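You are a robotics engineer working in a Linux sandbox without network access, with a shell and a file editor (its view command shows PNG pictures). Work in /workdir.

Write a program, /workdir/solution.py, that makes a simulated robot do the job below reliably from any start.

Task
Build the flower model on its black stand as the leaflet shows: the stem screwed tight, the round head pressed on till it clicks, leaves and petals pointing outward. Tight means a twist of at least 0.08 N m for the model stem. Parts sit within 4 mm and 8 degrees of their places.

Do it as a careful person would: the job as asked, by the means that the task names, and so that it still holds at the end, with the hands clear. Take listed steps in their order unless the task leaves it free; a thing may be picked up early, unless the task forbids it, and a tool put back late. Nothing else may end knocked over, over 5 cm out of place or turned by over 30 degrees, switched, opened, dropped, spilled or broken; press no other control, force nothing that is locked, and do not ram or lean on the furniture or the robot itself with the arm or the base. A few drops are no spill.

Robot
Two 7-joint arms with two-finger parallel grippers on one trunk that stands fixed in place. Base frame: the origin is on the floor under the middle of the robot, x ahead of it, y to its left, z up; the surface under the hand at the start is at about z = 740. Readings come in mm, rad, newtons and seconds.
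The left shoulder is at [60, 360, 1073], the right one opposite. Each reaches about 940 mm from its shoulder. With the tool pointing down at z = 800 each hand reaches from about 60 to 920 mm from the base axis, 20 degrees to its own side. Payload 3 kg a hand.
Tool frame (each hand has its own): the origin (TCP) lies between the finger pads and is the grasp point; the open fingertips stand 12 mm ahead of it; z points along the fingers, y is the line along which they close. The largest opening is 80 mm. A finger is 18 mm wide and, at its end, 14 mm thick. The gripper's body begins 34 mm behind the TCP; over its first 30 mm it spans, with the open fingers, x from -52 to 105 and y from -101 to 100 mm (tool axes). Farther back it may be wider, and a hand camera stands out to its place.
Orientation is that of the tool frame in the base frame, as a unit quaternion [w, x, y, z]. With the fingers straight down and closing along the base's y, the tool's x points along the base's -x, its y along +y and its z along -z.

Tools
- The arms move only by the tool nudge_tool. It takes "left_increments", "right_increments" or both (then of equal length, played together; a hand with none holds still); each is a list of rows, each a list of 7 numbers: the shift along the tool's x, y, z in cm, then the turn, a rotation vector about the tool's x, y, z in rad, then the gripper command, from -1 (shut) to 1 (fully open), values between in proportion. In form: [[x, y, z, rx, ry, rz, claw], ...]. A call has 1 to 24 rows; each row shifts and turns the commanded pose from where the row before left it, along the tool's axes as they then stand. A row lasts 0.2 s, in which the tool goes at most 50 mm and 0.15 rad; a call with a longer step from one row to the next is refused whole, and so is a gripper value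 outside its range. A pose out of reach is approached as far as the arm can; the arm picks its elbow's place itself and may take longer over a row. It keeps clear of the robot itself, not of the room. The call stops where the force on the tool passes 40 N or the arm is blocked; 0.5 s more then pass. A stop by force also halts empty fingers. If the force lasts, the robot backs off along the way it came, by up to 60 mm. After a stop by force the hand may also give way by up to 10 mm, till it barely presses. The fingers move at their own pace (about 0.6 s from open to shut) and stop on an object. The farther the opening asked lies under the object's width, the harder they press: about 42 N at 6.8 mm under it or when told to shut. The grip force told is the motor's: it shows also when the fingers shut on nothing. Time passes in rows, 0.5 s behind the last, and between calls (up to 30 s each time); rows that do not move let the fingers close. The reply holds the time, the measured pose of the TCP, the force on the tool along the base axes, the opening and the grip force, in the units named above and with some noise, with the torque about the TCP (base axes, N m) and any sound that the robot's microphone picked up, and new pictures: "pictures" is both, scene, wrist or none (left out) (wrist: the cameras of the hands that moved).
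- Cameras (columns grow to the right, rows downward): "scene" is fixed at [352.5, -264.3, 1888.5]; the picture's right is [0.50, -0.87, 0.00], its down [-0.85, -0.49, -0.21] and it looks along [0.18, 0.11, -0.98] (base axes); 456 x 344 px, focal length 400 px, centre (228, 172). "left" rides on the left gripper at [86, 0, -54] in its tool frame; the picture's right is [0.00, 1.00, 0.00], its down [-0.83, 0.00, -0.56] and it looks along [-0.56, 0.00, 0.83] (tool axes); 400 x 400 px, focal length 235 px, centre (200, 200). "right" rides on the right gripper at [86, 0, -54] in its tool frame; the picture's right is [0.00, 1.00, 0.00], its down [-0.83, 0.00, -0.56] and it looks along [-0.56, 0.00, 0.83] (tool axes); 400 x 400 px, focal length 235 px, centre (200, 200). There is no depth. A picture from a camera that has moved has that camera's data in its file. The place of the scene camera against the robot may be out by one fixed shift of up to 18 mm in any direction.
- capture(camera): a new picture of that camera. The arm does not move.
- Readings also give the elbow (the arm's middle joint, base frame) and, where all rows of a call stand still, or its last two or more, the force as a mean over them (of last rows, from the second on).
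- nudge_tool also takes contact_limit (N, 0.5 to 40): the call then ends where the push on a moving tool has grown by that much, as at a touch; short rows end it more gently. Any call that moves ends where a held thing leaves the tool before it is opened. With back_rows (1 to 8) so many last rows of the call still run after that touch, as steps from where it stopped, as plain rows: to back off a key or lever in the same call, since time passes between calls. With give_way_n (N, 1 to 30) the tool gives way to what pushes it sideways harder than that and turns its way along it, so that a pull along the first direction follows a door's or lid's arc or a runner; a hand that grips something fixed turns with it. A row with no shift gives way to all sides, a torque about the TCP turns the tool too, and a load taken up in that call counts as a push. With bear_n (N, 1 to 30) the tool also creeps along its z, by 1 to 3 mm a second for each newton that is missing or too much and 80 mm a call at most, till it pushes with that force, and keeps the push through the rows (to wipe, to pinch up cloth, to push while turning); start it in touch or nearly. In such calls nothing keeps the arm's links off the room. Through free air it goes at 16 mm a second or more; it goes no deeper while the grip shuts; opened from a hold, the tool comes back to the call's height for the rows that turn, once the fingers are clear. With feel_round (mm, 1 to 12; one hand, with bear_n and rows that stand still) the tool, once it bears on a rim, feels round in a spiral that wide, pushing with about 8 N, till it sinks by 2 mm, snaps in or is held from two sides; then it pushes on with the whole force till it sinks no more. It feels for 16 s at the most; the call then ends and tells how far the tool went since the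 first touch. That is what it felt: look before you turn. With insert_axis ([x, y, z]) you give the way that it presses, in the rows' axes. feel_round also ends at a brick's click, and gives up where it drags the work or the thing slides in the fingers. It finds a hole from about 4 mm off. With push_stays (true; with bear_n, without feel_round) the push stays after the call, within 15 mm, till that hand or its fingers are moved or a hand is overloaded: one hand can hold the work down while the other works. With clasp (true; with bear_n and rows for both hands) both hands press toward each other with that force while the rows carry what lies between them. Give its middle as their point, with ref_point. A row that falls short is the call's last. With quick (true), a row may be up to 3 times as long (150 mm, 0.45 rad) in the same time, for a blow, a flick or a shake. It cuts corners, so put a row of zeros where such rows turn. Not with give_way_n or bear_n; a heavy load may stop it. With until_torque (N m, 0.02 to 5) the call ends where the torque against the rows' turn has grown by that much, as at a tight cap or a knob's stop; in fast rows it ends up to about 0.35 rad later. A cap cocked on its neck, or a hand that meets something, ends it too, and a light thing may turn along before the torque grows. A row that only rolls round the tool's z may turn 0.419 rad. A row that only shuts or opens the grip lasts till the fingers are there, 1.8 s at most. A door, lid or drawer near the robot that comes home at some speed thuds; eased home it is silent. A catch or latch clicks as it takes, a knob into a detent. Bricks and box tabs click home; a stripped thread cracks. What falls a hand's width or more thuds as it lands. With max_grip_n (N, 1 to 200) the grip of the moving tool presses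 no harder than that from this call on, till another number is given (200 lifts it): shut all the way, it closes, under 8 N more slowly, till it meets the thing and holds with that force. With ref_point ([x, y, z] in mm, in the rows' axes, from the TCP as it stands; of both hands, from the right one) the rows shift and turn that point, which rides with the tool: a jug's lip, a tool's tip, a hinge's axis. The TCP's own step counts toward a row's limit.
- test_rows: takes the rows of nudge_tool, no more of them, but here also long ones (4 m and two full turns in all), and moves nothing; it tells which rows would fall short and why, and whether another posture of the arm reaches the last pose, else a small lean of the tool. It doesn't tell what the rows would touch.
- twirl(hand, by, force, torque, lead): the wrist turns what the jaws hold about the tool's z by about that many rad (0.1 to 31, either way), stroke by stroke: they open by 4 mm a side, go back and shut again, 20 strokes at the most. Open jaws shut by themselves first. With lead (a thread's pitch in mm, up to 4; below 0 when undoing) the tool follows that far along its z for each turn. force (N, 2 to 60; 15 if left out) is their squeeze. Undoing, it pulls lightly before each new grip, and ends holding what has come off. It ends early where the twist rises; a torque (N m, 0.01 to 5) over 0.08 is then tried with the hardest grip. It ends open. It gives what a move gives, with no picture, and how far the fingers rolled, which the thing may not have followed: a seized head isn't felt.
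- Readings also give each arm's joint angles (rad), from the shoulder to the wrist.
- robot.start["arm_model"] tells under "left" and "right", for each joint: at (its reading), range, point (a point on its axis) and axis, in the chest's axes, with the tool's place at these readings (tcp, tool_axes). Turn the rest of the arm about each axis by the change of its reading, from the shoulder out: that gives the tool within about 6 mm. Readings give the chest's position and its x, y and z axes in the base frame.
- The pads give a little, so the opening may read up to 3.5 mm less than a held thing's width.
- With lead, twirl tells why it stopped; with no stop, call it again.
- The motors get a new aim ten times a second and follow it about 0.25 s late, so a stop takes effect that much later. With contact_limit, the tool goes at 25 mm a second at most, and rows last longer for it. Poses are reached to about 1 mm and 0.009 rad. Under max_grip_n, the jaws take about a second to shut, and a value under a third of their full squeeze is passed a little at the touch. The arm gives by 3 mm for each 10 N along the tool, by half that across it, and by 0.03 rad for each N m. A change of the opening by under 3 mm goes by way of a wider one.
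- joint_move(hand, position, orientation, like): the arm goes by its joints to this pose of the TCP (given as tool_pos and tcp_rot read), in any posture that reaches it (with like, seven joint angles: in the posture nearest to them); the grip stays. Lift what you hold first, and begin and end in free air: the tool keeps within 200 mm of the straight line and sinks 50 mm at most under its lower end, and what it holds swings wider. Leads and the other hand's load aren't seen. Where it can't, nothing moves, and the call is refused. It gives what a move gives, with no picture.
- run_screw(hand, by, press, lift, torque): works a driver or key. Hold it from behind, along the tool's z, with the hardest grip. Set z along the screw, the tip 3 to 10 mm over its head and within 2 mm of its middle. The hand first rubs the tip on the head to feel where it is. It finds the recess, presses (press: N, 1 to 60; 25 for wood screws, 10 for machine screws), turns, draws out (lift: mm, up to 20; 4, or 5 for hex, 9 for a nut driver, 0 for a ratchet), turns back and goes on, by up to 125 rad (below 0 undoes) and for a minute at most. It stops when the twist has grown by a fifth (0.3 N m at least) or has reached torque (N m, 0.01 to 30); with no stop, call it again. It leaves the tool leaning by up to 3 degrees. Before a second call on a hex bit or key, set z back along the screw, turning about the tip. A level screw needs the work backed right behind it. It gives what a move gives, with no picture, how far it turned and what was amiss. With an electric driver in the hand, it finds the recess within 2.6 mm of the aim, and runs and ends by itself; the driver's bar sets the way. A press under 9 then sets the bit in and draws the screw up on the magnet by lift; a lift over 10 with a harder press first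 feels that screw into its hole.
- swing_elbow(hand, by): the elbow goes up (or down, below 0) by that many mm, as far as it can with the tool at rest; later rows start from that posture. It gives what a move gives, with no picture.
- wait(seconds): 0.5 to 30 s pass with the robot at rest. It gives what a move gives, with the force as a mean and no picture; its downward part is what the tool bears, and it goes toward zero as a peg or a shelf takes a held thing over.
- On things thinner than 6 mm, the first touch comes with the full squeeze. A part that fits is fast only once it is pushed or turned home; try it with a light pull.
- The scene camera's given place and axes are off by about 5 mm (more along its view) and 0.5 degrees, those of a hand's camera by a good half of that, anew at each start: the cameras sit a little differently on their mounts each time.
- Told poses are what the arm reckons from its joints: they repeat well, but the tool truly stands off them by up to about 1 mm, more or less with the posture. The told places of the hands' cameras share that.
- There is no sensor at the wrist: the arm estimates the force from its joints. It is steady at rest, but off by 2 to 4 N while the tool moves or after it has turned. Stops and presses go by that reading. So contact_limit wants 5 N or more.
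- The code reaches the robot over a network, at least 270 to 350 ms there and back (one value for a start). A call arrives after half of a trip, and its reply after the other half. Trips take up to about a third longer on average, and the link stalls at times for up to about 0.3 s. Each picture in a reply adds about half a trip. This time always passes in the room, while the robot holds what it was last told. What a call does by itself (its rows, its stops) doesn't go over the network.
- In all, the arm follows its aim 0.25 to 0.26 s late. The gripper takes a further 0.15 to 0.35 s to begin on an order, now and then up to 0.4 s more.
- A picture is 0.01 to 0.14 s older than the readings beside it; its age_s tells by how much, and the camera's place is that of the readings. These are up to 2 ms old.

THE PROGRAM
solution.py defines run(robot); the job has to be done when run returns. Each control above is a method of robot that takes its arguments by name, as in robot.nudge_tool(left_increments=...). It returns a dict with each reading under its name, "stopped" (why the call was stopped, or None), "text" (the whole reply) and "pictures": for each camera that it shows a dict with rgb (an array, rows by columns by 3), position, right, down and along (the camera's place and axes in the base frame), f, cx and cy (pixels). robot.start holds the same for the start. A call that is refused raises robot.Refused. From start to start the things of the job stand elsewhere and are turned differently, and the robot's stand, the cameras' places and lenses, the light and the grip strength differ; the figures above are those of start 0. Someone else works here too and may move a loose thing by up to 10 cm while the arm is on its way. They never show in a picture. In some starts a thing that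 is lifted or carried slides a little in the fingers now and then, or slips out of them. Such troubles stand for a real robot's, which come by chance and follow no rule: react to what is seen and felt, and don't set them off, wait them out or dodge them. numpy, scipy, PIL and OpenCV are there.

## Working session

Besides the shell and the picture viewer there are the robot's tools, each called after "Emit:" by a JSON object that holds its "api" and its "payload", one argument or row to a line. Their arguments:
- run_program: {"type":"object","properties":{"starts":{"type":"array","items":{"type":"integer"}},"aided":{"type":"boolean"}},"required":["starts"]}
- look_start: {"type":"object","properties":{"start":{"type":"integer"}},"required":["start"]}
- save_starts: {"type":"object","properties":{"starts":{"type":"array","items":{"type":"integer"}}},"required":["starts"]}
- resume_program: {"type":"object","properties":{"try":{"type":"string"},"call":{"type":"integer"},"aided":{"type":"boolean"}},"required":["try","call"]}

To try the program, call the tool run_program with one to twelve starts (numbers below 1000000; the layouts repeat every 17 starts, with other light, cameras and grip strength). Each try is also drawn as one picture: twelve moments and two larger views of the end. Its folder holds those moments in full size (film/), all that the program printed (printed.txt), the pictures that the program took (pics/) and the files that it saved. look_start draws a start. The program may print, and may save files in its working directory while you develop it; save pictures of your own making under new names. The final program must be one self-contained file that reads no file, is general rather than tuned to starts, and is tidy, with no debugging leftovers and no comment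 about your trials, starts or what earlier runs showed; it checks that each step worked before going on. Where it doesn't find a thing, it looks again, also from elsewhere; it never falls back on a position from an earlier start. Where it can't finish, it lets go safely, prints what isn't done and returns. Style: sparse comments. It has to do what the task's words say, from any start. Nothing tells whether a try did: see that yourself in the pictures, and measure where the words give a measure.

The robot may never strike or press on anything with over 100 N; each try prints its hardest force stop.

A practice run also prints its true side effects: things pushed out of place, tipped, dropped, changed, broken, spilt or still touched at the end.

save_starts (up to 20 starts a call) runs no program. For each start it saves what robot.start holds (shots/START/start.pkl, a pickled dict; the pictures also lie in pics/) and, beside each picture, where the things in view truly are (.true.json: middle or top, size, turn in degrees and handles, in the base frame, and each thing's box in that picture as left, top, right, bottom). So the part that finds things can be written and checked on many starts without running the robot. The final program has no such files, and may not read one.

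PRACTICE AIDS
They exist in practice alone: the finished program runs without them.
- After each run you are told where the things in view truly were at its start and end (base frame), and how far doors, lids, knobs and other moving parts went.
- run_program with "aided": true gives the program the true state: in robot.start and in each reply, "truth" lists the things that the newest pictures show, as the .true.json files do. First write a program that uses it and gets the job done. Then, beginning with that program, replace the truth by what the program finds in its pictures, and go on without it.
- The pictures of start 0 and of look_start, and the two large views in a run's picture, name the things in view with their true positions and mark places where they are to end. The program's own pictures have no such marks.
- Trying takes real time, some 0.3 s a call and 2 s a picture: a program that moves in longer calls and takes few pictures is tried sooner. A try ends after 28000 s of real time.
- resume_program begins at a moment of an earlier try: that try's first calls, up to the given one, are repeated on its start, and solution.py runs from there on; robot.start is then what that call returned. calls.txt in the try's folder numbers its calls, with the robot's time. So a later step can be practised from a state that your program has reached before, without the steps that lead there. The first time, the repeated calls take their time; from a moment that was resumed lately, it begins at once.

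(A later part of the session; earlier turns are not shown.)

```bash
cd /workdir && cat src/c_vision.py src/d_find.py
```

```text
# ---------------------------------------------------------------- fitting shapes to pictures

SWELL = 0.3  # pixels by which blur may make a whole contour look too wide or too narrow


class Body:
    """A shape at a pose; while a hand holds it, the pose is in that hand's tool frame."""

    def __init__(self, kind, T, mesh=None, hand=None):
        self.kind, self.T, self.hand = kind, T, hand
        self.mesh = mesh or SHAPES[kind]
        self.match = 0.0
        self.seen = 0
        self.tally = {}
        self.base = self.seat = self.grip = None

    def at(self, tools):
        return tools[self.hand] @ self.T if self.hand else self.T

    def middle(self):
        return carry(self.T, self.mesh.middle)


def likeness(colour, rgb):
    """How much white-balanced pixels look like a colour: about 1 on it and 0 off it."""
    log = np.log(rgb + 4)
    a, b = log[..., 0] - log[..., 1], log[..., 2] - log[..., 1]
    if colour in (BLACK, HOLE):
        return -log[..., 1] / 0.6
    if colour == WHITE:
        return log[..., 1] / 0.6
    if colour == GREEN:
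        m = np.minimum(-a / 0.4, (b - 2 * a + 0.1) / 0.5)
    elif colour == LIME:
        m = np.minimum(np.minimum(-b / 0.7, (0.12 - a) / 0.28), (2 * a - b + 0.25) / 0.5)
    elif colour == PINK:
        m = np.minimum((a + b) / 0.32, a / 0.2)
    elif colour == PURPLE:
        m = np.minimum(a / 0.45, (b + 0.05) / 0.35)
    elif colour == YELLOW:
        m = np.minimum((-b - 0.35) / 0.6, (a + 0.1) / 0.3)
    elif colour == WOOD:
        m = np.minimum(np.minimum(a / 0.2, -b / 0.28), (b + 1.1) / 0.4)
    else:
        m = np.minimum(1.2 - np.hypot(a, b) / 0.35, (log[..., 1] - 3.6) / 0.7)
    return np.clip(m, 0, 1)


class Lens:
    """What is learnt of one camera: its colour gains and how it truly sits on its mount."""

    def __init__(self):
        self.gain = np.ones(3, np.float32)
        self.T = np.eye(4)

    def balance(self, views):
        """Sets the gains so that the table comes out mid grey."""
        log = np.log(np.vstack([v.raw[10:260:4, ::4].reshape(-1, 3) for v in views]) + 1.0)
        table = (norm(log[:, ::2] - log[:, 1:2]) < 0.4) & (log[:, 1] > np.percentile(log[:, 1], 35))
        self.gain = np.float32(130 / np.exp(np.median(log[table], 0)))


class View:
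    """A picture from a hand's camera, with both hands as they stood."""

    def __init__(self, picture, lens, tools, widths, hand, held=()):
        self.raw, self.lens, self.tools, self.widths = picture["rgb"], lens, dict(tools), dict(widths)
        self.hand, self.held = hand, list(held)
        self.f, self.centre = picture["f"], np.array([picture["cx"], picture["cy"]]) - 0.5
        self.size = np.array(self.raw.shape[1::-1])
        self.T = np.eye(4)
        self.masks = {}

    def camera(self):
        return self.tools[self.hand] @ CAMERA @ self.lens.T @ self.T

    def rgb(self):
        return cv2.GaussianBlur(self.raw.astype(np.float32), (0, 0), 0.55) * self.lens.gain

    def pixels(self, Xc):
        return Xc[..., :2] / np.maximum(Xc[..., 2:], 1) * self.f + self.centre

    def project(self, X):
        return self.pixels(carry(inv(self.camera()), X))

    def inside(self, uv, margin=0):
        return ((uv >= margin) & (uv <= self.size - 1 - margin)).all(-1)

    def hands(self):
        return self.held + [Body("hand", T, mesh, h) for h in HANDS for mesh, T in hand_shapes(self.widths[h])]

    def ground(self, uv, z):
        """Where a pixel's ray meets a height."""
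        T = self.camera()
        ray = T[:3, :3] @ np.r_[(uv - self.centre) / self.f, 1]
        return T[:3, 3] + ray * (z - T[2, 3]) / min(ray[2], -1e-3)

    def cover(self, bodies, grow=3):
        mask = np.zeros(self.raw.shape[:2], np.uint8)
        for body in bodies:
            for corners in np.int32(Drawn(body, self).tri * 4):
                cv2.fillConvexPoly(mask, corners, 1, shift=2)
        return (cv2.dilate if grow > 0 else cv2.erode)(mask, disc(abs(grow))) > 0

    def mask(self, *colours):
        for colour in set(colours) - set(self.masks):
            rgb = self.rgb()
            self.masks[colour] = (likeness(colour, rgb) > 0.5) & (np.ptp(cv2.blur(rgb, (3, 3)), axis=2) > 9)
        return np.any([self.masks[colour] for colour in colours], 0)


def disc(radius):
    return cv2.getStructuringElement(cv2.MORPH_ELLIPSE, (2 * radius + 1,) * 2)


def sample(image, uv):
    flat = uv.reshape(-1, 2).astype(np.float32)
    rows = np.vstack([flat, np.zeros((-len(flat) % 1024 + 1024, 2), np.float32)]).reshape(-1, 1024, 2)
    out = cv2.remap(image, rows, None, cv2.INTER_LINEAR, borderMode=cv2.BORDER_REPLICATE)
    return out.reshape((-1,) + image.shape[2:])[:len(flat)].reshape(uv.shape[:-1] + image.shape[2:])


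class Drawn:
    """A body as one view sees it."""

    def __init__(self, body, view):
        self.mesh = mesh = body.mesh
        self.T = inv(view.camera()) @ body.at(view.tools)
        self.X = carry(self.T, mesh.V)
        self.uv = view.pixels(self.X)
        tri, z = self.uv[mesh.F], self.X[mesh.F, 2]
        a, b = tri[:, 1] - tri[:, 0], tri[:, 2] - tri[:, 0]
        self.front = (a[:, 0] * b[:, 1] - a[:, 1] * b[:, 0] < -1e-6) & (z.min(1) > 8)
        self.faces = np.flatnonzero(self.front)
        self.tri, self.z = tri[self.front], z[self.front]
        self.low, self.high = self.tri.min(1), self.tri.max(1)

    def nearest(self, uv):
        """Depth and face of the surface at each pixel (inf and -1 off the body)."""
        depth, face = np.full(len(uv), np.inf), np.full(len(uv), -1)
        if not len(self.faces):
            return depth, face
        near = np.flatnonzero(((uv >= self.low.min(0)) & (uv <= self.high.max(0))).all(1))
        u, v = uv[near, :1], uv[near, 1:]
        i, j = np.nonzero((u >= self.low[:, 0]) & (u <= self.high[:, 0])
                          & (v >= self.low[:, 1]) & (v <= self.high[:, 1]))
        i = near[i]
        d = self.tri[j] - uv[i, None]
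        w = d[:, [2, 0, 1], 0] * d[:, [1, 2, 0], 1] - d[:, [1, 2, 0], 0] * d[:, [2, 0, 1], 1]
        hit = (w >= 0).all(1)
        i, j, w = i[hit], j[hit], w[hit]
        z = w.sum(1) / (w / self.z[j]).sum(1)
        order = np.argsort(-z)
        depth[i[order]], face[i[order]] = z[order], self.faces[j[order]]
        return depth, face

    def outline(self, view, others, gap):
        """Visible points of the contour: edge, share along it, pixel, outward normal, colour."""
        mesh = self.mesh
        edges = np.flatnonzero(self.front[mesh.sides[:, 0]] & ~np.append(self.front, False)[mesh.sides[:, 1]])
        along = self.uv[mesh.E[edges, 1]] - self.uv[mesh.E[edges, 0]]
        length = np.minimum(norm(along), 400)
        ends = np.cumsum(length)
        at = np.arange(gap / 2, length.sum(), gap)
        k = np.searchsorted(ends, at)
        edge, t = edges[k], (1 - (ends[k] - at) / length[k])[:, None]
        X = self.X[mesh.E[edge, 0]] * (1 - t) + self.X[mesh.E[edge, 1]] * t
        uv, normal = view.pixels(X), unit(along[k, ::-1] * [-1, 1])
        own = mesh.sides[edge, 0]
        colour, n = mesh.colour[own], len(uv)
        depth, face = self.nearest(np.vstack([uv - 0.3 * normal, uv + 2 * normal]))
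        flat = mesh.sides[edge, 1] < 0
        ok = view.inside(uv, 4) & (colour != GREY) & (face[:n] >= 0) & (mesh.piece[face[:n]] == mesh.piece[own])
        ok &= (face[n:] < 0) | (mesh.colour[face[n:]] != colour) & (flat | (depth[n:] > X[:, 2]))
        probes = np.vstack([uv - 2 * normal, uv + 2.5 * normal])
        for other in others:
            depth, face = other.nearest(probes)
            ok &= (depth[:n] > X[:, 2] - 0.5) & (depth[n:] > X[:, 2] - 3)
            ok &= (face[n:] < 0) | (other.mesh.colour[face[n:]] != colour) | flat
        return edge[ok], t[ok], uv[ok], normal[ok], colour[ok]


def find_edges(rgb, uv, normal, colour, reach):
    """Along each normal, the offset at which the colour ends, and how plainly it does."""
    half = int(2 * reach) + 10
    s = np.arange(-half, half + 1) * 0.5
    line = uv[:, None] + s[:, None] * normal[:, None]
    aside = (normal[:, ::-1] * [-0.7, 0.7])[:, None]
    strip = (sample(rgb, line + aside) + sample(rgb, line - aside)) / 2
    like = np.zeros(strip.shape[:2], np.float32)
    for c in np.unique(colour):
        like[colour == c] = likeness(c, strip[colour == c])
    kernel = np.float32([[1, 2, 3, 3, 2, 0, -2, -3, -3, -2, -1]]) / 11
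    step = cv2.filter2D(like, -1, kernel, borderType=cv2.BORDER_REPLICATE)
    score = np.tanh(1.2 * step) * (1 - 0.5 * (s / reach) ** 2)
    k = np.argmax(np.where(abs(s) <= reach, score, -1), 1)
    row = np.arange(len(k))
    plain = np.clip(step[row, k] / 0.35 - 0.4, 0, 1)
    change = unit(strip[row, k + 4] - strip[row, k - 4])
    near = k[:, None] + np.arange(-6, 7)
    slope = np.einsum("nkc,nc->nk", strip[row[:, None], near + 1] - strip[row[:, None], near - 1], change)
    peak = 3 + np.argmax(slope[:, 3:-3], 1)
    weight = np.maximum(slope - 0.45 * slope[row, peak, None], 1e-6) * (abs(np.arange(13) - peak[:, None]) <= 3)
    return (weight * s[near]).sum(1) / weight.sum(1), plain


def spread(move, turn, frame=np.eye(4)):
    """The six likely errors of a pose known to within move (mm) and turn (degrees) in a frame of its body."""
    A = np.kron(np.eye(2), frame[:3, :3])
    A[:3, 3:] = np.cross(frame[:3, 3], frame[:3, :3].T).T
    return A * np.r_[np.broadcast_to(move, 3), np.broadcast_to(turn, 3) * DEG]


def fit(free, views, others=(), reaches=(8, 5, 3, 2), wobble=0.5, lenses=(), joined=()):
    """Moves bodies till their contours lie on the edges in the views.

    free maps each body to the spread of its pose; the joined ones may also shift as a whole. Each view's
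    pose may give by about wobble, and the mounts of the given lenses are adjusted too.
    """
    for view in views:
        view.T = np.eye(4)
    errors = dict(free)
    errors.update({view: spread(w, w / 4) for view, w in zip(views, np.broadcast_to(wobble, len(views))) if w})
    errors.update({lens: spread(3, 0.5) for lens in lenses})
    slot = {thing: slice(6 * i, 6 * i + 6) for i, thing in enumerate(errors)}
    prior = {thing: thing.T if thing in free else np.eye(4) for thing in errors}
    own = block_diag(*errors.values())
    shared = np.vstack([spread(2, [0.3, 0.3, 2], inv(thing.T) @ joined[0].T) if thing in joined else np.zeros((6, 6))
                        for thing in errors])
    stiffness = np.linalg.inv(own @ own.T + shared @ shared.T)
    images = [view.rgb() for view in views]
    fixed = [[Drawn(b, view) for b in list(others) + view.hands() if b not in free] for view in views]
    for reach in reaches:
        found = []
        for view, rgb, around in zip(views, images, fixed):
            drawn = {body: Drawn(body, view) for body in free}
            for body, d in drawn.items():
                rest = around + [o for o in drawn.values() if o is not d]
                edge, t, uv, normal, colour = d.outline(view, rest, 2.0 if reach < 5 else 3.0)
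                if len(edge):
                    offset, plain = find_edges(rgb, uv, normal, colour, reach)
                    X = body.mesh.V[body.mesh.E[edge, 0]] * (1 - t) + body.mesh.V[body.mesh.E[edge, 1]] * t
                    found.append((body, view, X, uv + offset[:, None] * normal, normal, plain))
        for scale in (0.5, 0.35, 0.25):
            H = stiffness.copy()
            g = -stiffness @ np.concatenate([untwist(inv(prior[thing]) @ thing.T) for thing in errors])
            tally = {body: {} for body in free}
            for body, view, X, target, normal, plain in found:
                T = inv(view.camera()) @ body.at(view.tools)
                Xc = carry(T, X)
                miss = ((target - view.pixels(Xc)) * normal).sum(1)
                pull = np.c_[normal, -(normal * Xc[:, :2]).sum(1) / Xc[:, 2]] * view.f / Xc[:, 2:]
                J = np.zeros((len(X), len(g)))
                J[:, slot[body]] = np.c_[pull @ T[:3, :3], np.cross(X, pull @ T[:3, :3])]
                for thing in (view, view.lens):
                    if thing in slot:
                        J[:, slot[thing]] = -np.c_[pull, np.cross(Xc, pull)]
                weight = plain / (1 + (miss / (scale * reach)) ** 2) ** 1.5 / (0.3 + 0.15 * reach) ** 2
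                swell = weight / np.sqrt(weight.sum() + 1 / SWELL ** 2)
                H += J.T @ (J * weight[:, None]) - np.outer(swell @ J, swell @ J)
                g += J.T @ (weight * miss) - (swell @ J) * (swell @ miss)
                tally[body][view] = np.sum((abs(miss) < 1) & (plain > 0.3)), len(X)
            step = np.linalg.solve(H, g)
            for thing in errors:
                thing.T = thing.T @ twist(step[slot[thing]])
    for body in free:
        good, body.seen = np.sum([(0, 0)] + list(tally[body].values()), 0)
        body.match = good / max(body.seen, 12)
        body.tally = tally[body]


# ---------------------------------------------------------------- finding things

HUES = {(GREEN,): ("leaf", "sepal", "stem", "pod"), (PINK,): ("petal",), (LIME,): ("head",),
        (YELLOW,): ("stamen",), (PURPLE, LIME): ("stigma",)}
FLAT = spread([8, 8, 0.2], [0.05, 0.05, 8])
BENCH = np.array([(200, -780), (1100, 620)])


def find_slabs(views, kinds, others=()):
    """Finds the stand or the boards on a map of the table that is pieced together from the views."""
    cell, dark = 4, "stand" in kinds
    xs, ys = [np.arange(low, high, cell) for low, high in BENCH.T]
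    X = grid(xs, ys, [TABLE + 19]).reshape(len(xs), len(ys), 3)
    total, number = 0, 1e-3
    for view in views:
        rgb = view.rgb()
        vote = np.clip((82 - rgb.max(2)) / 20, -1, 1) if dark else 2 * likeness(WOOD, rgb) - 1
        shown = ~view.cover(view.hands() + list(others), 6) & ~view.mask(GREEN, LIME, PINK, YELLOW)
        uv = view.project(X)
        weight = sample(np.float32(shown), uv) * view.inside(uv)
        total, number = total + weight * sample(vote, uv), number + weight
    chart, found = np.float32(total / number), []
    half = np.mean([SHAPES[kind].V.max(0)[:2] for kind in kinds], 0)
    n = int(norm(half) / cell) + 7
    P = grid(np.arange(-n, n + 1), np.arange(-n, n + 1), [0]).reshape(2 * n + 1, -1, 3) * cell
    for _ in kinds:
        best = -np.inf, None
        for yaw in np.arange(0, 360 if dark else 180, 4) * DEG:
            local = carry(rz(-yaw), P)[..., :2]
            out = (abs(local) - half).max(2)
            label = (abs(local - [0, -46]) < [50, 8]).all(2)
            shape = sum(w * zone / zone.sum() for zone, w in ((out < 0, 1), (abs(out - 12) < 9, -1), (label, -0.2 * dark)))
            score = cv2.matchTemplate(chart, np.float32(shape), cv2.TM_CCORR)
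            i, j = np.unravel_index(score.argmax(), score.shape)
            if score[i, j] > best[0]:
                best = score[i, j], pose((xs[i + n], ys[j + n], TABLE)) @ rz(yaw)
        if best[0] > 0.8:
            tries = [Body(kind, best[1]) for kind in kinds]
            for body in tries:
                fit({body: FLAT}, views, others, (14, 9, 5, 3, 2), wobble=1.5)
            found.append(max(tries, key=lambda b: b.match))
            chart[(abs(carry(inv(found[-1].T), X)[..., :2]) < half + 8).all(2)] = -1
    return found


def find_leaflet(views):
    """The leaflet is known by the five small flowers printed on it."""
    charts = []
    for view in views:
        pink = np.uint8(view.mask(PINK) & ~view.cover(view.hands(), 8))
        large = cv2.dilate(cv2.erode(pink, disc(10)), disc(30))
        charts.append(np.sqrt(cv2.GaussianBlur(np.float32(pink > large), (0, 0), 11)))
    best = np.array([880.0, -100, 0])
    for step, n in (((10, 10, 0.07), (20, 36, 4)), ((2, 2, 0.01), (6, 6, 8))):
        tries = best + grid(*[np.arange(-k, k + 1) * s for s, k in zip(step, n)])
        flat = np.exp(1j * tries[:, 2:]) * (PRINTED_FLOWERS[:, :2] @ [1, 1j]) + tries[:, :2] @ [[1], [1j]]
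        X = np.stack([flat.real, flat.imag, 0 * flat.real + PRINTED_FLOWERS[:, 2] + TABLE], -1)
        pink = sum(sample(chart, uv) * view.inside(uv) for view, chart in zip(views, charts) for uv in [view.project(X)])
        score = np.sqrt(pink).mean(1)
        best = tries[score.argmax()]
    if score.max() < 0.4:
        return []
    leaflet = Body("leaflet", pose((*best[:2], TABLE)) @ rz(best[2]))
    fit({leaflet: FLAT}, views, reaches=(9, 6, 4, 3), wobble=1.5)
    return [leaflet]


def find_wall(views):
    """The wall runs a little beyond the table's left edge, where the picture turns darker."""
    ys = np.arange(440.0, BENCH[1, 1])
    X = grid(np.arange(380, 900, 5), ys, [TABLE]).reshape(-1, len(ys), 3)
    total, number = 0, 20
    for view in views:
        uv = view.project(X)
        light = np.log(sample(view.rgb(), uv).max(2) + 4)
        shown = view.inside(uv) & (sample(np.float32(view.cover(view.hands(), 6)), uv) == 0)
        shown = shown[:, :-6] & shown[:, 6:]
        total = total + (np.clip(light[:, :-6] - light[:, 6:], 0, 0.2) * shown).sum(0)
        number = number + shown.sum(0)
    drop = total / number
    return ys[3 + np.argmax(drop > 0.85 * drop.max())] + 22


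@lru_cache(None)
def rests(kind):
    """The ways a part can stand or lie on a level surface at height 0."""
    mesh = SHAPES[kind]
    weight, hull, downs = mesh.cloud(2)[0].mean(0), ConvexHull(mesh.V), [-UP]
    for plane in sorted(hull.equations, key=lambda e: -(e[:3] @ weight + e[3])):
        down = plane[:3]
        foot = weight - down * (down @ weight + plane[3])
        if kind not in BLADED:
            down = np.array([np.hypot(*down[:2]), 0, down[2]])
        if (hull.equations @ np.r_[foot, 1]).max() < 0.6 and max(down @ d for d in downs) < np.cos(22 * DEG):
            downs.append(down)
    turns = [align(down + [1e-6, 0, 0], -UP) @ pose(-mesh.middle) for down in downs]
    return [shift(z=-carry(T, mesh.V)[:, 2].min()) @ T for T in turns]


def guesses(view, chart, box, hues, kinds, floor):
    """Resting poses whose silhouettes best cover a blob; chart is 1 on the colour and -1 off it."""
    spot = view.ground(box[:2] + box[2:] / 2, floor + 15)
    scale = carry(inv(view.camera()), spot)[2] / view.f / (2.2 if kinds[0] not in ROUND else 1.5)
    corner, size = box[:2] - 45 / scale, np.int32(box[2:] * scale) + 90
    piece = cv2.warpAffine(chart, np.c_[np.eye(2), -corner] * scale, size.tolist(), borderValue=-0.15)
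    found = []
    for kind in kinds:
        X, colours = SHAPES[kind].cloud(2)
        X = X[np.isin(colours, hues)]
        for rest in rests(kind):
            upright, turned = abs(rest[2, 2]) > 0.99 and kind not in BLADED, []
            for yaw in np.arange(0, 72 if upright else 360, 12) * DEG:
                T = pose((*spot[:2], floor)) @ rz(yaw) @ rest
                middle = view.ground(box[:2] + box[2:] / 2, carry(T, X.mean(0))[2])
                T = pose(middle - carry(T, X.mean(0))) @ T
                uv = view.project(carry(T, X))
                cells = np.int32((uv - uv.min(0)) * scale + 1.5)
                if (cells.max(0) + 2 <= size).all():
                    shape = np.zeros(cells.max(0)[::-1] + 2, np.float32)
                    shape[cells[:, 1], cells[:, 0]] = 1
                    _, score, _, at = cv2.minMaxLoc(cv2.matchTemplate(piece, shape, cv2.TM_CCORR))
                    moved = view.ground(view.project(middle) + corner + np.add(at, 1) / scale - uv.min(0), middle[2])
                    if score > 0.15 * shape.sum():
                        turned.append((score, yaw, Body(kind, pose(moved - middle) @ T)))
            turned.sort(key=lambda t: -t[0])
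            found += turned[:1] + [t for t in turned if abs(wrap(t[1] - turned[0][1])) > 1.5][:1]
    found.sort(key=lambda t: -t[0])
    return [body for score, _, body in found[:7] if score > 0.6 * found[0][0]]


def coloured(body, view, others=()):
    """Of the points of a body that a view should show: how many have its colour, and how many there are."""
    hues = next(hues for hues, kinds in HUES.items() if body.kind in kinds)
    X, colours = body.mesh.cloud(3)
    Xc = carry(inv(view.camera()) @ body.at(view.tools), X[np.isin(colours, hues)])
    uv = view.pixels(Xc)
    shown = view.inside(uv) & (Xc[:, 2] > 20)
    for other in others:
        if other is not body and shown.any():
            shown &= Drawn(other, view).nearest(uv)[0] > Xc[:, 2] - 2
    return sample(np.float32(view.mask(*hues)), uv[shown]).sum() / len(uv), shown.mean()


def dial(head, views):
    """Turns the head about its axis till its slots and holes lie on the dark spots."""
    spots = np.vstack([carry(T, [(0, y, 0) for y in (-5, 0, 5)]) for T in PETAL_SLOTS] + [T[:3, 3] for T in STAMEN_HOLES])
    turns = [head.T @ rz(a) for a in np.arange(-36, 36, 2) * DEG]
    light = 0
    for view in views:
        uv = view.project(np.array([carry(head.at(view.tools) @ inv(head.T) @ T, spots) for T in turns]))
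        rgb = sample(view.rgb(), uv)
        light = light + np.where(rgb[..., 1] > 1.3 * rgb[..., 2], rgb[..., 1], np.median(rgb[..., 1])).sum(1)
    head.T = turns[np.argmin(light)]


def settle(body, first, views, others):
    """Refines a guess from one view against all the views that show it."""
    about = pose(body.mesh.middle) @ pose(R=body.T[:3, :3].T)
    fit({body: spread([8, 8, 0.7], 3 if body.kind == "stamen" else 12, about)}, [first], others, (6, 4, 3), 0)
    if body.match < 0.3:
        return
    ray = body.middle() - first.camera()[:3, 3]
    views = [v for v in views if v is first or v.inside(v.project(body.middle()))]
    tries = [Body(body.kind, pose(ray / ray[2] * dz) @ body.T) for dz in (0, 5, -5, 10, -10, 16, -16, 22, -22, 30)]
    fill = np.array([[coloured(b, v)[0] for v in views] for b in tries])
    best = np.argmax(fill.sum(1) - 0.015 * np.arange(len(tries)))
    body.T = tries[best].T
    views = [v for v, share in zip(views, fill[best]) if v is first or share > 0.3]
    fit({body: spread([6, 6, 3], 10, about)}, views, others, (6, 4, 3))
    if body.kind == "head":
        dial(body, views)
    fit({body: spread(2, 5, about)}, views, others, (3, 2))


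def floor_at(X, slabs):
    heights = [b.mesh.V[4, 2] for b in slabs if (abs(carry(inv(b.T), X)[:2]) < b.mesh.V.max(0)[:2]).all()]
    return TABLE + max(heights, default=0)


def find_parts(views, known):
    """Explains the coloured blobs that the known bodies leave unexplained."""
    hidden = {view: view.cover(view.hands() + [b for b in known if b.kind not in SLABS], 4) for view in views}
    slabs, found = [b for b in known if b.kind in SLABS], []
    for hues, kinds in HUES.items():
        blobs = []
        for view in views:
            mask = cv2.morphologyEx(np.uint8(view.mask(*hues)), cv2.MORPH_CLOSE, disc(1)) & ~hidden[view]
            rim = cv2.dilate(np.uint8(hidden[view]), disc(2), borderValue=1) > 0
            n, labels, stats, middles = cv2.connectedComponentsWithStats(mask)
            for i in range(1, n):
                spot = view.ground(middles[i], TABLE + 20)
                depth = carry(inv(view.camera()), spot)[2]
                if stats[i, 4] * (depth / view.f) ** 2 > 90 and (BENCH[0] < spot[:2]).all() and (spot[:2] < BENCH[1]).all():
                    blob = labels == i
                    if cv2.erode(np.uint8(blob), disc(2)).any():
                        blobs.append((depth + 5 * (blob & rim).sum(), view, mask, blob, stats[i, :4], spot))
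        for _, view, mask, blob, box, spot in sorted(blobs, key=lambda b: b[0]):
            while (blob & ~hidden[view]).sum() > 0.12 * blob.sum():
                chart = np.float32(np.where(hidden[view] | (mask > blob), -0.15, np.where(blob, 1, -1)))
                tries = guesses(view, chart, box, hues, kinds, floor_at(spot, slabs))
                for body in tries:
                    settle(body, view, views, [b for b in known + found if norm(b.middle() - spot) < 260])
                    if body.match > 0.9 and body.kind in BLADED and len(body.tally) > 1:
                        break
                best = max(tries, key=lambda b: b.seen * b.match ** 3, default=None)
                if not best or best.match < 0.6 or not (view.cover([best], 1) & blob & ~hidden[view]).any():
                    break
                found.append(best)
                for other in views:
                    hidden[other] |= other.cover([best])
    return found
```

```bash
cd /workdir && cat src/a_geom.py src/b_shapes.py; cat dev/lib.py dev/rec.py dev/t.sh dev/n.sh tmp/run_dev.py
```

```text
"""Builds the flower model. Units: mm, rad, N; poses are 4 x 4 matrices in the base frame."""
from collections import namedtuple
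from contextlib import suppress
from functools import lru_cache
from operator import itemgetter

import cv2
import numpy as np
from numpy.linalg import inv
from scipy.linalg import block_diag
from scipy.spatial import ConvexHull, cKDTree
from scipy.spatial.distance import cdist
from scipy.spatial.transform import Rotation

TABLE = 740.0
HANDS = ("left", "right")
OTHER = {"left": "right", "right": "left"}
UP = np.array([0.0, 0.0, 1.0])
DEG = np.pi / 180


# ---------------------------------------------------------------- geometry

def norm(v):
    return np.sqrt(np.einsum("...i,...i", v, v))


def unit(v):
    v = np.asarray(v, float)
    return v / np.maximum(norm(v), 1e-9)[..., None]


def wrap(angle, period=2 * np.pi):
    return (angle + period / 2) % period - period / 2


def spin(w):
    return cv2.Rodrigues(np.array(w, float))[0]


def rotvec(R):
    return Rotation.from_matrix(R[:3, :3]).as_rotvec()


def pose(p=(0, 0, 0), R=None):
    T = np.eye(4)
    T[:3, 3] = p
    if R is not None:
        T[:3, :3] = R[:3, :3]
    return T


def shift(x=0.0, y=0.0, z=0.0):
    return pose((x, y, z))


def rx(angle):
    return pose(R=spin([angle, 0, 0]))


def ry(angle):
    return pose(R=spin([0, angle, 0]))


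def rz(angle):
    return pose(R=spin([0, 0, angle]))


def carry(T, X):
    return (T[:3, :3] @ np.reshape(X, (-1, 3)).T + T[:3, 3:]).T.reshape(np.shape(X))


def twist(d):
    return pose(d[:3], spin(d[3:]))


def untwist(T):
    return np.r_[T[:3, 3], rotvec(T)]


def apart(A, B):
    return norm(A[:3, 3] - B[:3, 3]), norm(rotvec(A.T[:3, :3] @ B[:3, :3]))


def within(A, B, mm, degrees):
    length, angle = apart(A, B)
    return length < mm and angle < degrees * DEG


def blend(A, B, t):
    return A @ twist(untwist(inv(A) @ B) * t)


def yaw_of(T):
    return np.arctan2(T[1, 0], T[0, 0])


def tilt_of(T):
    return np.arccos(np.clip(T[2, 2], -1, 1))


def align(a, b):
    """The least turn that takes direction a to b."""
    axis = np.cross(a, b)
    return pose(R=spin(unit(axis) * np.arctan2(norm(axis), np.dot(a, b))))


def grid(*axes):
    return np.stack(np.meshgrid(*axes, indexing="ij"), -1).reshape(-1, len(axes))


class Mesh:
    """Triangles in pieces of (vertices, faces, colour), with the edges between them."""

    def __init__(self, *pieces):
        self.pieces = pieces
        first = np.cumsum([0] + [len(p[0]) for p in pieces])
        self.V = np.vstack([p[0] for p in pieces])
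        self.F = np.vstack([np.array(p[1]) + n for p, n in zip(pieces, first)])
        self.piece = np.concatenate([[i] * len(p[1]) for i, p in enumerate(pieces)])
        self.colour = np.array([p[2] for p in pieces])[self.piece]
        owner = {(f[k], f[(k + 1) % 3]): i for i, f in enumerate(self.F.tolist()) for k in range(3)}
        self.E = np.array(list(owner))
        self.sides = np.array([(i, owner.get((b, a), -1)) for (a, b), i in owner.items()])
        self.middle = (self.V.min(0) + self.V.max(0)) / 2
        self.radius = norm(self.V - self.middle).max()
        self.clouds = {}

    def cloud(self, gap):
        """Points about gap apart on the surface, and their colours."""
        if gap not in self.clouds:
            rng = np.random.default_rng(0)
            tri = self.V[self.F]
            area = norm(np.cross(tri[:, 1] - tri[:, 0], tri[:, 2] - tri[:, 0]))
            face = rng.choice(len(area), int(4 * area.sum() / gap ** 2) + 20, p=area / area.sum())
            X = np.einsum("nk,nkd->nd", rng.dirichlet([1, 1, 1], len(face)), tri[face])
            keep = np.unique(np.round(X / gap), axis=0, return_index=True)[1]
            self.clouds[gap] = X[keep], self.colour[face[keep]]
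        return self.clouds[gap]


def loft(rings, colour):
    """A closed skin over rings that run anticlockwise about the way they follow each other."""
    rings = np.array(rings, float)
    m, n = rings.shape[:2]
    faces = []
    for j in range(n):
        k = (j + 1) % n
        for i in range(0, (m - 1) * n, n):
            faces += [(i + j, i + k, i + n + k), (i + j, i + n + k, i + n + j)]
        faces += [(m * n, k, j), (m * n + 1, (m - 1) * n + j, (m - 1) * n + k)]
    return np.vstack([rings.reshape(-1, 3), rings[0].mean(0), rings[-1].mean(0)]), faces, colour


def circle(r, z, n=20):
    a = np.arange(n) * 2 * np.pi / n
    r = r * (1 + (np.pi / n) ** 2 / 3)
    return np.stack([r * np.cos(a), r * np.sin(a), z + 0 * a], 1)


def oblong(x0, x1, y0, y1, z):
    return np.array([[x1, y0, z], [x1, y1, z], [x0, y1, z], [x0, y0, z]], float)


def lathe(profile, colour, n=20):
    return loft([circle(r, z, n) for r, z in profile], colour)


def block(profile, colour):
    return loft([oblong(-x, x, -y, y, z) for x, y, z in profile], colour)


def patch(ring, colour):
    return ring, [(0, i, i + 1) for i in range(1, len(ring) - 1)], colour


def blade(stations, thickness, colour):
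    """A cupped sheet; a station is the midrib's x and z, the half width and the rim's lift."""
    s = np.array(stations, float)
    rib = np.stack([s[:, 0], 0 * s[:, 0], s[:, 1]], 1)
    normal = np.cross(unit(np.gradient(rib, axis=0)), [0, 1, 0])
    across = np.array([1, 0.5, 0, -0.5, -1, -1, -0.5, 0, 0.5, 1])[:, None]
    side = np.repeat([0.5, -0.5], 5)[:, None] * thickness
    return loft([c + across * [0, w, 0] + (across ** 2 * lift + side) * n
                 for c, n, (w, lift) in zip(rib, normal, s[:, 2:])], colour)


def placed(T, piece):
    return (carry(T, piece[0]),) + piece[1:]


# ---------------------------------------------------------------- shapes

GREEN, LIME, PINK, PURPLE, YELLOW, WOOD, CREAM, BLACK, HOLE, WHITE, GREY = range(11)
FIFTH = 72 * DEG
PETAL_BLADE = [
    (2, 23.8, 5.9, -1.6), (9, 28.7, 5.3, -1.7), (16, 33.7, 6.5, -1.8), (22, 37.7, 9.2, -1.6),
    (28, 41.3, 13.3, -1), (35, 45, 20.8, 0.5), (43, 48.7, 25.6, 2.2), (52, 52.3, 28.2, 3.5),
    (61, 55.2, 29.1, 4), (69, 56.9, 26.9, 3.6), (76, 57.4, 22.1, 2.4), (81, 57.5, 16.4, 1.2),
    (84.5, 57.4, 10.6, 0.2), (87.7, 56.8, 1.6, 0)]
LEAF_BLADE = [
    (2, 21.5, 8.1, -0.1), (9, 23.2, 7.3, 0.9), (16, 24.9, 7.9, 1.8), (22, 26.5, 9.8, 2.5),
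    (29, 28.5, 13.6, 3.4), (37, 31.1, 20, 4.3), (45, 34.3, 27.4, 5.2), (53, 36.7, 27.3, 5.4),
    (62, 38.5, 25.3, 5), (71, 39.8, 21.3, 4.4), (80, 40.7, 15.8, 3.5), (89, 41.5, 9.4, 2.5),
    (96, 42.1, 4, 1.8), (103.2, 42.9, 1, 0)]
SEPAL_BLADE = [
    (12, 2.5, 4.7, -0.7), (17, 3.2, 4.6, -0.2), (22, 3.8, 6.6, 0.4), (26, 4.4, 10, 0.8),
    (30, 5, 11.9, 1.2), (34, 5.6, 12, 1.4), (38, 6.1, 10.7, 1.4), (42, 6.4, 8.6, 1.2),
    (46, 6.8, 5.9, 0.9), (50, 7.1, 3.2, 0.5), (53, 7.3, 1.9, 0.2), (54.4, 7.3, 1.1, 0)]
LEAF_SLOTS = [rz(k * np.pi) @ shift(42, 0, 22) for k in range(2)]
PETAL_SLOTS = [rz(k * FIFTH) @ shift(31.2) for k in range(5)]
STAMEN_HOLES = [rz((k + 0.5) * FIFTH) @ shift(23.6) for k in range(5)]
PAGE = shift(z=4) @ ry(30 * DEG)
PRINTED_FLOWERS = carry(PAGE, [(0, 155, 25), (0, 33, 72), (0, -130, 45), (0, -50, 145), (0, -149, 147)])

SHAPES = {
    "stand": Mesh(block([(85, 60, 0), (85, 60, 22)], BLACK), patch(oblong(-50, 50, -54.2, -38.3, 22.3), WHITE),
                  lathe([(4.4, 22), (4.4, 33), (3, 35)], GREY, 10),
                  *[placed(T, patch(oblong(-2.35, 2.35, -9.4, 9.4, 0.05), HOLE)) for T in LEAF_SLOTS]),
    "leaf": Mesh(block([(0.8, 7.6, -12), (2, 9, -9), (2, 9, 0), (3.7, 9.7, 0), (3.7, 9.7, 23.7)], GREEN),
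                 blade(LEAF_BLADE, 2.7, GREEN)),
    "stem": Mesh(lathe([(13.6, 0), (13.8, 14), (9, 18), (9, 78), (5, 78), (5, 105.7), (3.4, 108)], GREEN)),
    "sepal": Mesh(lathe([(13, 0), (13, 15.8)], GREEN), patch(circle(5.2, 15.85, 12), HOLE),
                  *[placed(rz(k * FIFTH), blade(SEPAL_BLADE, 2.35, GREEN)) for k in range(5)]),
    "head": Mesh(lathe([(10, -31), (26, -26.2), (39.4, -15.6), (39.85, 0)], LIME, 40),
                 lathe([(6.9, 0), (6.9, 20.6), (5.3, 24)], LIME),
                 *[placed(T, patch(oblong(-2.2, 2.2, -6.2, 6.2, 0.05), HOLE)) for T in PETAL_SLOTS],
                 *[placed(T, patch(circle(3.1, 0.05, 12), HOLE)) for T in STAMEN_HOLES]),
    "pod": Mesh(lathe([(11.3, 0), (13.4, 6.3), (13.4, 28), (7, 40)], GREEN), patch(circle(3.1, 40.05, 12), HOLE)),
    "petal": Mesh(block([(0.9, 4.7, -12), (2.1, 5.9, -9), (2.1, 5.9, 0), (3.7, 6.7, 0), (3.7, 6.7, 23.7)], PINK),
                  blade(PETAL_BLADE, 2.3, PINK)),
    "stamen": Mesh(lathe([(1.6, -11), (2.9, -8), (2.9, 0), (5, 0), (5, 3), (2.6, 5.8), (2.6, 46.3)], CREAM, 12),
                   lathe([(3.2, 46.3), (6, 49.3), (6, 65.8), (2.4, 69)], YELLOW, 12)),
    "stigma": Mesh(lathe([(1.6, -10.7), (2.9, -8), (2.9, 0), (6, 0), (6, 1.5), (3.4, 7.5), (3.4, 35.5)], LIME, 12),
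                   lathe([(4.3, 35.5), (8.9, 39.4), (8.9, 50.3), (6.3, 52.4)], PURPLE)),
    "board": Mesh(block([(95, 135, 0), (95, 135, 18)], WOOD)),
    "rack": Mesh(block([(80, 135, 0), (80, 135, 18)], WOOD)),
    "leaflet": Mesh(*[placed(PAGE, loft([oblong(0, 3, y, y + 140, z) for z in (0, 99, 198, 297)], WHITE))
                      for y in (-210, -70, 70)]),
}
ROUND = ("stem", "pod", "stamen", "stigma")
BLADED = ("leaf", "petal")
SLABS = ("stand", "board", "rack")

DOWN = ry(np.pi)
CAMERA = shift(86.2, 0, -54.1) @ ry(-34.2 * DEG) @ rz(np.pi / 2)
PAD = loft([oblong(-8.5, 8.5, -0.4, 9.5, z) for z in (-4.5, 11.5)], BLACK)
FINGER = Mesh(PAD, loft([oblong(-10.5, 10.5, 11, 25.5, -36), oblong(-10.5, 10.5, 12, 25, -23),
                         oblong(-9, 9, 8, 15.5, -5.5), oblong(-8.5, 8.5, 9.5, 14.5, 11.3)], GREY))
PALM = Mesh(block([(28, 96, -105), (22, 101, -50), (19, 99, -39), (17, 90, -34)], GREY),
            lathe([(45, -260), (45, -105)], GREY, 8),
            loft([oblong(-52, -29, -17, 17, z) for z in (-81, -44)], BLACK),
            placed(CAMERA, block([(17, 11.5, -25), (17, 11.5, 0)], BLACK)),
            loft([oblong(28, 38, -5, 5, -98), oblong(72, 92, -5, 5, -72)], BLACK))


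def hand_shapes(width):
    return (PALM, np.eye(4)), (FINGER, shift(y=width / 2)), (FINGER, rz(np.pi) @ shift(y=width / 2))


def sight(eye, heading, dip):
    """The tool pose that puts the hand's camera at eye, looking along heading and down by dip."""
    return pose(eye) @ rz(heading) @ ry(dip - 55.8 * DEG) @ DOWN @ pose(-CAMERA[:3, 3])


import sys; sys.path.insert(0,'/workdir/dev')
from u import *
for f in sorted('src/'+x for x in os.listdir('/workdir/src') if x.endswith('.py')):
    exec(compile(open('/workdir/'+f).read(),f,'exec'))
def tools_of(r):
    return {h:pose(r[h+'_tool_pos'],Rotation.from_quat(np.roll(r[h+'_tcp_rot'],-1)).as_matrix()) for h in HANDS},{h:r[h+'_gripper_width'] for h in HANDS}
def overlay(view,bodies,others=(),size=400,centre=None,rad=None,reach=2,gam=.65,plainonly=False):
    b=bodies[0]; c=carry(b.at(view.tools),b.mesh.middle) if centre is None else centre
    Xc=carry(inv(view.camera()),c); uv=view.pixels(Xc); k=size/2/((rad or b.mesh.radius*1.05)*view.f/Xc[2])
    M=np.array([[-k,0,size/2+k*uv[0]],[0,-k,size/2+k*uv[1]]])
    im=cv2.warpAffine((255*(view.raw/255.)**gam).astype(np.uint8),M,(size,size),flags=cv2.INTER_CUBIC)
    if plainonly: return im
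    D={x:Drawn(x,view) for x in list(bodies)+[o for o in others if o not in bodies]+view.hands()}
    for x in bodies:
        e,t,p,n,col=D[x].outline(view,[d for y,d in D.items() if y is not x],2.0)
        if not len(e): continue
        off,pl=find_edges(view.rgb(),p,n,col,reach)
        for q,o,w in zip(p@M[:,:2].T+M[:,2],off,pl):
            cv2.circle(im,tuple((q*16).astype(int).tolist()),16,(0,0,255) if w<.3 else (0,255,255) if abs(o)<.5 else (255,255,0) if abs(o)<1 else (255,0,0),-1,cv2.LINE_AA,4)
    return im
def balance0(raws):
    X=np.log(np.vstack([r[10:260:4,::4].reshape(-1,3) for r in raws])+1.0)
    c=X[:,[0,2]]-X[:,1:2]
    ok=(norm(c)<0.35)&(X[:,1]>np.percentile(X[:,1],35))
    return np.float32(130/np.exp(np.median(X[ok],0)))
def logviews(run):
    L=pickle.load(open(f'/workdir/runs/{run}/log.pkl','rb')); lens={h:Lens() for h in HANDS+('scene',)}; V=[]
    for i,(n,k,r) in enumerate(L):
        if isinstance(r,str): continue
        if 'left_tool_pos' in r: tw=tools_of(r)
        for c,p in (r.get('pictures') or {}).items():
            if c in HANDS: v=View(p,lens[c],*tw,c); v.i=i; V.append(v)
    for h in HANDS: lens[h].gain=balance0([v.raw for v in V if v.hand==h][:6])
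    return L,V,lens
NAMES={'model stand':'stand','model leaf':'leaf','sepal ring':'sepal','seed pod':'pod','model petal':'petal','model stamen':'stamen','model stigma':'stigma','model stem':'stem','flower head':'head'}
def desc(b): return '%s(%.0f,%.0f,%.0f y%.0f t%.0f m%.2f/%d)'%(b.kind,*b.middle(),yaw_of(b.T)/DEG,tilt_of(b.T)/DEG,b.match,len(b.tally))
def drawall(v,B,k=1.0):
    im=cv2.resize(np.clip(v.rgb()*1.3,0,255).astype(np.uint8),None,fx=k,fy=k,interpolation=cv2.INTER_CUBIC)
    H=[Drawn(b,v) for b in v.hands()]
    for b in B:
        for q in Drawn(b,v).outline(v,H,3)[2]: cv2.circle(im,tuple((((q+.5)*k-.5)*16).astype(int).tolist()),10,(0,255,255),-1,cv2.LINE_AA,4)
    return im[::-1,::-1]
def errs(B,truth):
    o=[]
    for t in truth:
        k=NAMES.get(t['name']); c=[b for b in B if b.kind==k]
        if c: b=min(c,key=lambda b:norm(b.middle()-t['centre'])); o.append('%s %.0f %.0f %.0f'%(k,*(b.middle()-t['centre'])))
    return ' | '.join(o)
exec(open('/workdir/dev/rec.py').read())
class NoRobot:
    class Refused(Exception): pass
    def __init__(s,start): s.start=start; s.log=[0]; s.states=[]
def offline(run,text='calibrated',cls=None,n=None):
    L=pickle.load(open(f'/workdir/runs/{run}/log.pkl','rb')); S=pickle.load(open(f'/workdir/runs/{run}/states.pkl','rb'))
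    m,_,st=[s for s in S if s[0]<=n][-1] if n else [s for s in S if s[1].startswith(text)][0]
    d=(cls or Surveyor)(NoRobot(L[0][2])); restore(d,st); d.V={}; d.L=L
    for i,(nm,k,r) in enumerate(L):
        if isinstance(r,str): continue
        if 'left_tool_pos' in r:
            tw=tools_of(r)
            if i<=m: d.read(r)
        for c,p in (r.get('pictures') or {}).items():
            if c in HANDS: d.V[i if i else -HANDS.index(c)]=View(p,d.lenses[c],*tw,c)
    return d
import pickle, time, traceback
np.set_printoptions(precision=2, suppress=True, linewidth=200)
def _w(t):
    with open('notes.txt','a') as f: f.write(t+'\n')
class Rec:
    def __init__(s, robot):
        s._r = robot; s.start = robot.start; s.Refused = robot.Refused; s.log = [('start', {}, robot.start)]; s.states = []
    def __getattr__(s, name):
        def f(**k):
            try: r = getattr(s._r, name)(**k)
            except s.Refused as e:
                s.log.append((name, k, str(e))); _w('%d REFUSED %s %s'%(len(s.log) - 1, name, e)); raise
            s.log.append((name, k, r))
            if r.get('stopped'): _w('%d STOP %s'%(len(s.log) - 1, r['stopped'][:200]))
            if r.get('heard'): _w('%d SOUND %s'%(len(s.log) - 1, r['heard']))
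            return r
        return f
    def save(s): pickle.dump(s.log, open('log.pkl', 'wb')); pickle.dump(s.states, open('states.pkl', 'wb'))
def state_of(d):
    S=[s for _,_,ss in STEPS for s in ss]
    f=lambda L:[(b.kind,b.T.tolist(),b.hand,b.base.kind if b.base else None,next((i for i,s in enumerate(S) if s is b.seat),None),b.grip and (b.grip.T.tolist(),*map(float,b.grip[1:]))) for b in L]
    return dict(fixtures=f(d.fixtures),loose=f(d.loose),built=f(d.built),held=f(d.held.values()),wall=float(d.wall),tight=getattr(d,'tight',False),openings={h:float(x) for h,x in d.openings.items()},lenses={h:(l.gain.tolist(),l.T.tolist()) for h,l in d.lenses.items()})
def restore(d,S):
    seats=[s for _,_,ss in STEPS for s in ss]
    def f(L):
        o=[]
        for k,T,h,*m in L:
            b=Body(k,np.array(T),hand=h); o.append(b)
            if m:
                b.base=next((x for x in o if x.kind==m[0]),None); b.seat=None if m[1] is None else seats[m[1]]; b.grip=m[2] and Grip(np.array(m[2][0]),*m[2][1:])
        return o
    d.fixtures,d.loose,d.built=f(S['fixtures']),f(S['loose']),f(S['built']); d.held={b.hand:b for b in f(S['held'])}; d.wall=S['wall']; d.openings=dict(S['openings']); d.tight=S.get('tight',False)
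    for h,(g,T) in S['lenses'].items(): d.lenses[h].gain=np.float32(g); d.lenses[h].T=np.array(T)
def note(d,*what):
    n=len(d.robot.log)-1; text=' '.join('%.2f'%w if isinstance(w,(float,np.floating)) else str(w) for w in what)
    d.robot.states.append((n,text,state_of(d))); _w('%d %.0fs %s'%(n,d.reply['time'],text))
def brief(r):
    return ' / '.join(l for l in r['text'].split('\n') if not l.startswith(('left_','right_','time','chest')))[:300]
#!/bin/bash
# t.sh run [lines before] [max troubles]
/workdir/dev/n.sh $1 | grep -m ${3:-3} -B ${2:-4} TROUBLE
#!/bin/bash
# n.sh run from to
grep -v '^left_\|^right_\|^chest\|^time' /workdir/runs/$1/notes.txt | sed 's/  */ /g; s/\[ /[/g; s/\(left\|right\) joints allow[^]]*]//' | awk -v a=${2:-0} -v b=${3:-9999} '$1+0>=a && $1+0<=b' | cut -c1-230
def run(robot):
    robot=Rec(robot); d=Builder(robot); t=time.time()
    try: d.build(); d.finish()
    except Exception: print(traceback.format_exc()[-700:])
    robot.save(); print('real %.0f cpu %.0f'%(time.time()-t,time.process_time()))
```

```bash
cd /workdir && dev/n.sh 010_start53 | grep "PLAN\|TROUBLE" ; echo; dev/t.sh 010_start57 3 2; echo; dev/t.sh 010_start64 6 2
```

```text
40 88s PLAN petal [('right', 1.5, 23), ('right', 1.0, 22)] LAY
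58 123s PLAN leaf [('left', 0.5, 3), ('left', 0.8, 30)] 
89 171s PLAN leaf [('left', 4.1, 28), ('left', 0.3, 0)] 
119 216s PLAN stem [('right', 0.0, 0), ('right', 1.5, 0)] 
149 342s PLAN sepal [('right', 2.2, 15), ('right', 0.9, 15)] 
178 386s PLAN head [('right', 1.0, 20), ('right', 1.0, 20)] 
207 426s PLAN pod [('left', 0.2, 20), ('left', 0.2, 20)] 
239 480s PLAN petal [('right', 0.2, 19), ('right', 0.3, 20)] 
271 533s PLAN petal [('right', 1.8, 22), ('right', 3.2, 15)] 
302 578s PLAN petal [('left', 0.3, 7), ('left', 0.2, 8)] LAY
321 613s PLAN petal [('left', 0.1, 8), ('left', 0.2, 18)] LAY
339 643s PLAN petal [('left', 0.6, 2), ('left', 0.4, 8)] LAY
357 674s PLAN petal [('left', 0.2, 8), ('left', 0.2, 8)] LAY
375 706s PLAN petal [('left', 0.2, 18), ('left', 0.2, 18)] LAY
393 738s PLAN petal [('left', 0.2, 8), ('left', 0.2, 8)] LAY
411 769s PLAN petal [('left', 0.2, 8), ('left', 0.2, 8)] LAY
429 799s PLAN petal [('right', 0.2, 8), ('right', 0.2, 8)] LAY
429 799s TROUBLE the left arm finds no clear way
463 856s PLAN petal [('left', 0.2, 7), ('left', 0.2, 8)] LAY
481 892s PLAN petal [('left', 0.2, 7), ('left', 0.2, 8)] LAY

128 REFUSED joint_move it found no way there; nothing moved
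131 248s in hand 0.96 166 [0.68 -0.04 -0.25 1.41 0.28 -0.8 ]
138 258s PLAN stem [('right', 0.0, 0), ('right', 0.0, 0)] 
138 258s TROUBLE the right arm finds no clear way
--
141 262s seated leaf 0.02 0.04 0.17 1.10 4.40
152 281s resurvey [('petal', 858.0, 316.0, 742.0, 37, 0.9), ('stigma', 564.0, -207.0, 747.0, 84, 0.89), ('stem', 410.0, 101.0, 795.0, 0, 0.88)]
152 281s PLAN stem [('right', 0.0, 0), ('right', 0.0, 0)] 
152 281s TROUBLE the right arm finds no clear way

54 STOP stopped in row 5 (right hand): the force on the tool changed by as much as was asked; the commanded pose now lies on the row's line, as far along as the tool got
58 135s PLAN leaf [('right', 0.7, 38), ('right', 0.1, 10)] 
61 144s look 0.89 1.00 209 222 [0.29 0.11 1.66 0.18 -0.68 -0.06]
63 147s look 0.60 0.70 170 196 [0.17 0.01 -0.95 0.01 0.54 -0.03]
69 159s watch 0.48 0.48
71 159s in hand 0.68 154 [2.17 0.02 -0.49 0.36 -1.84 0.16]
71 159s TROUBLE the stand is not where it was
--
117 245s off [1.29 0.03 15.03 0.08 0.49 -0.38] gap 9.58
119 248s lined [-0.17 0.41 13.82 -0.22 0.14 0.11]
120 STOP stopped in row 5 (right hand): the force on the tool changed by as much as was asked; the commanded pose now lies on the row's line, as far along as the tool got
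120 250s down [0.93 0.22 0.02 -0.22 0.14 0.11]
121 253s pressed 0.02
123 253s in hand 0.91 107 [1.6 0.02 -0.1 0.18 -2.25 0.22]
123 253s TROUBLE the stand is not where it was
```

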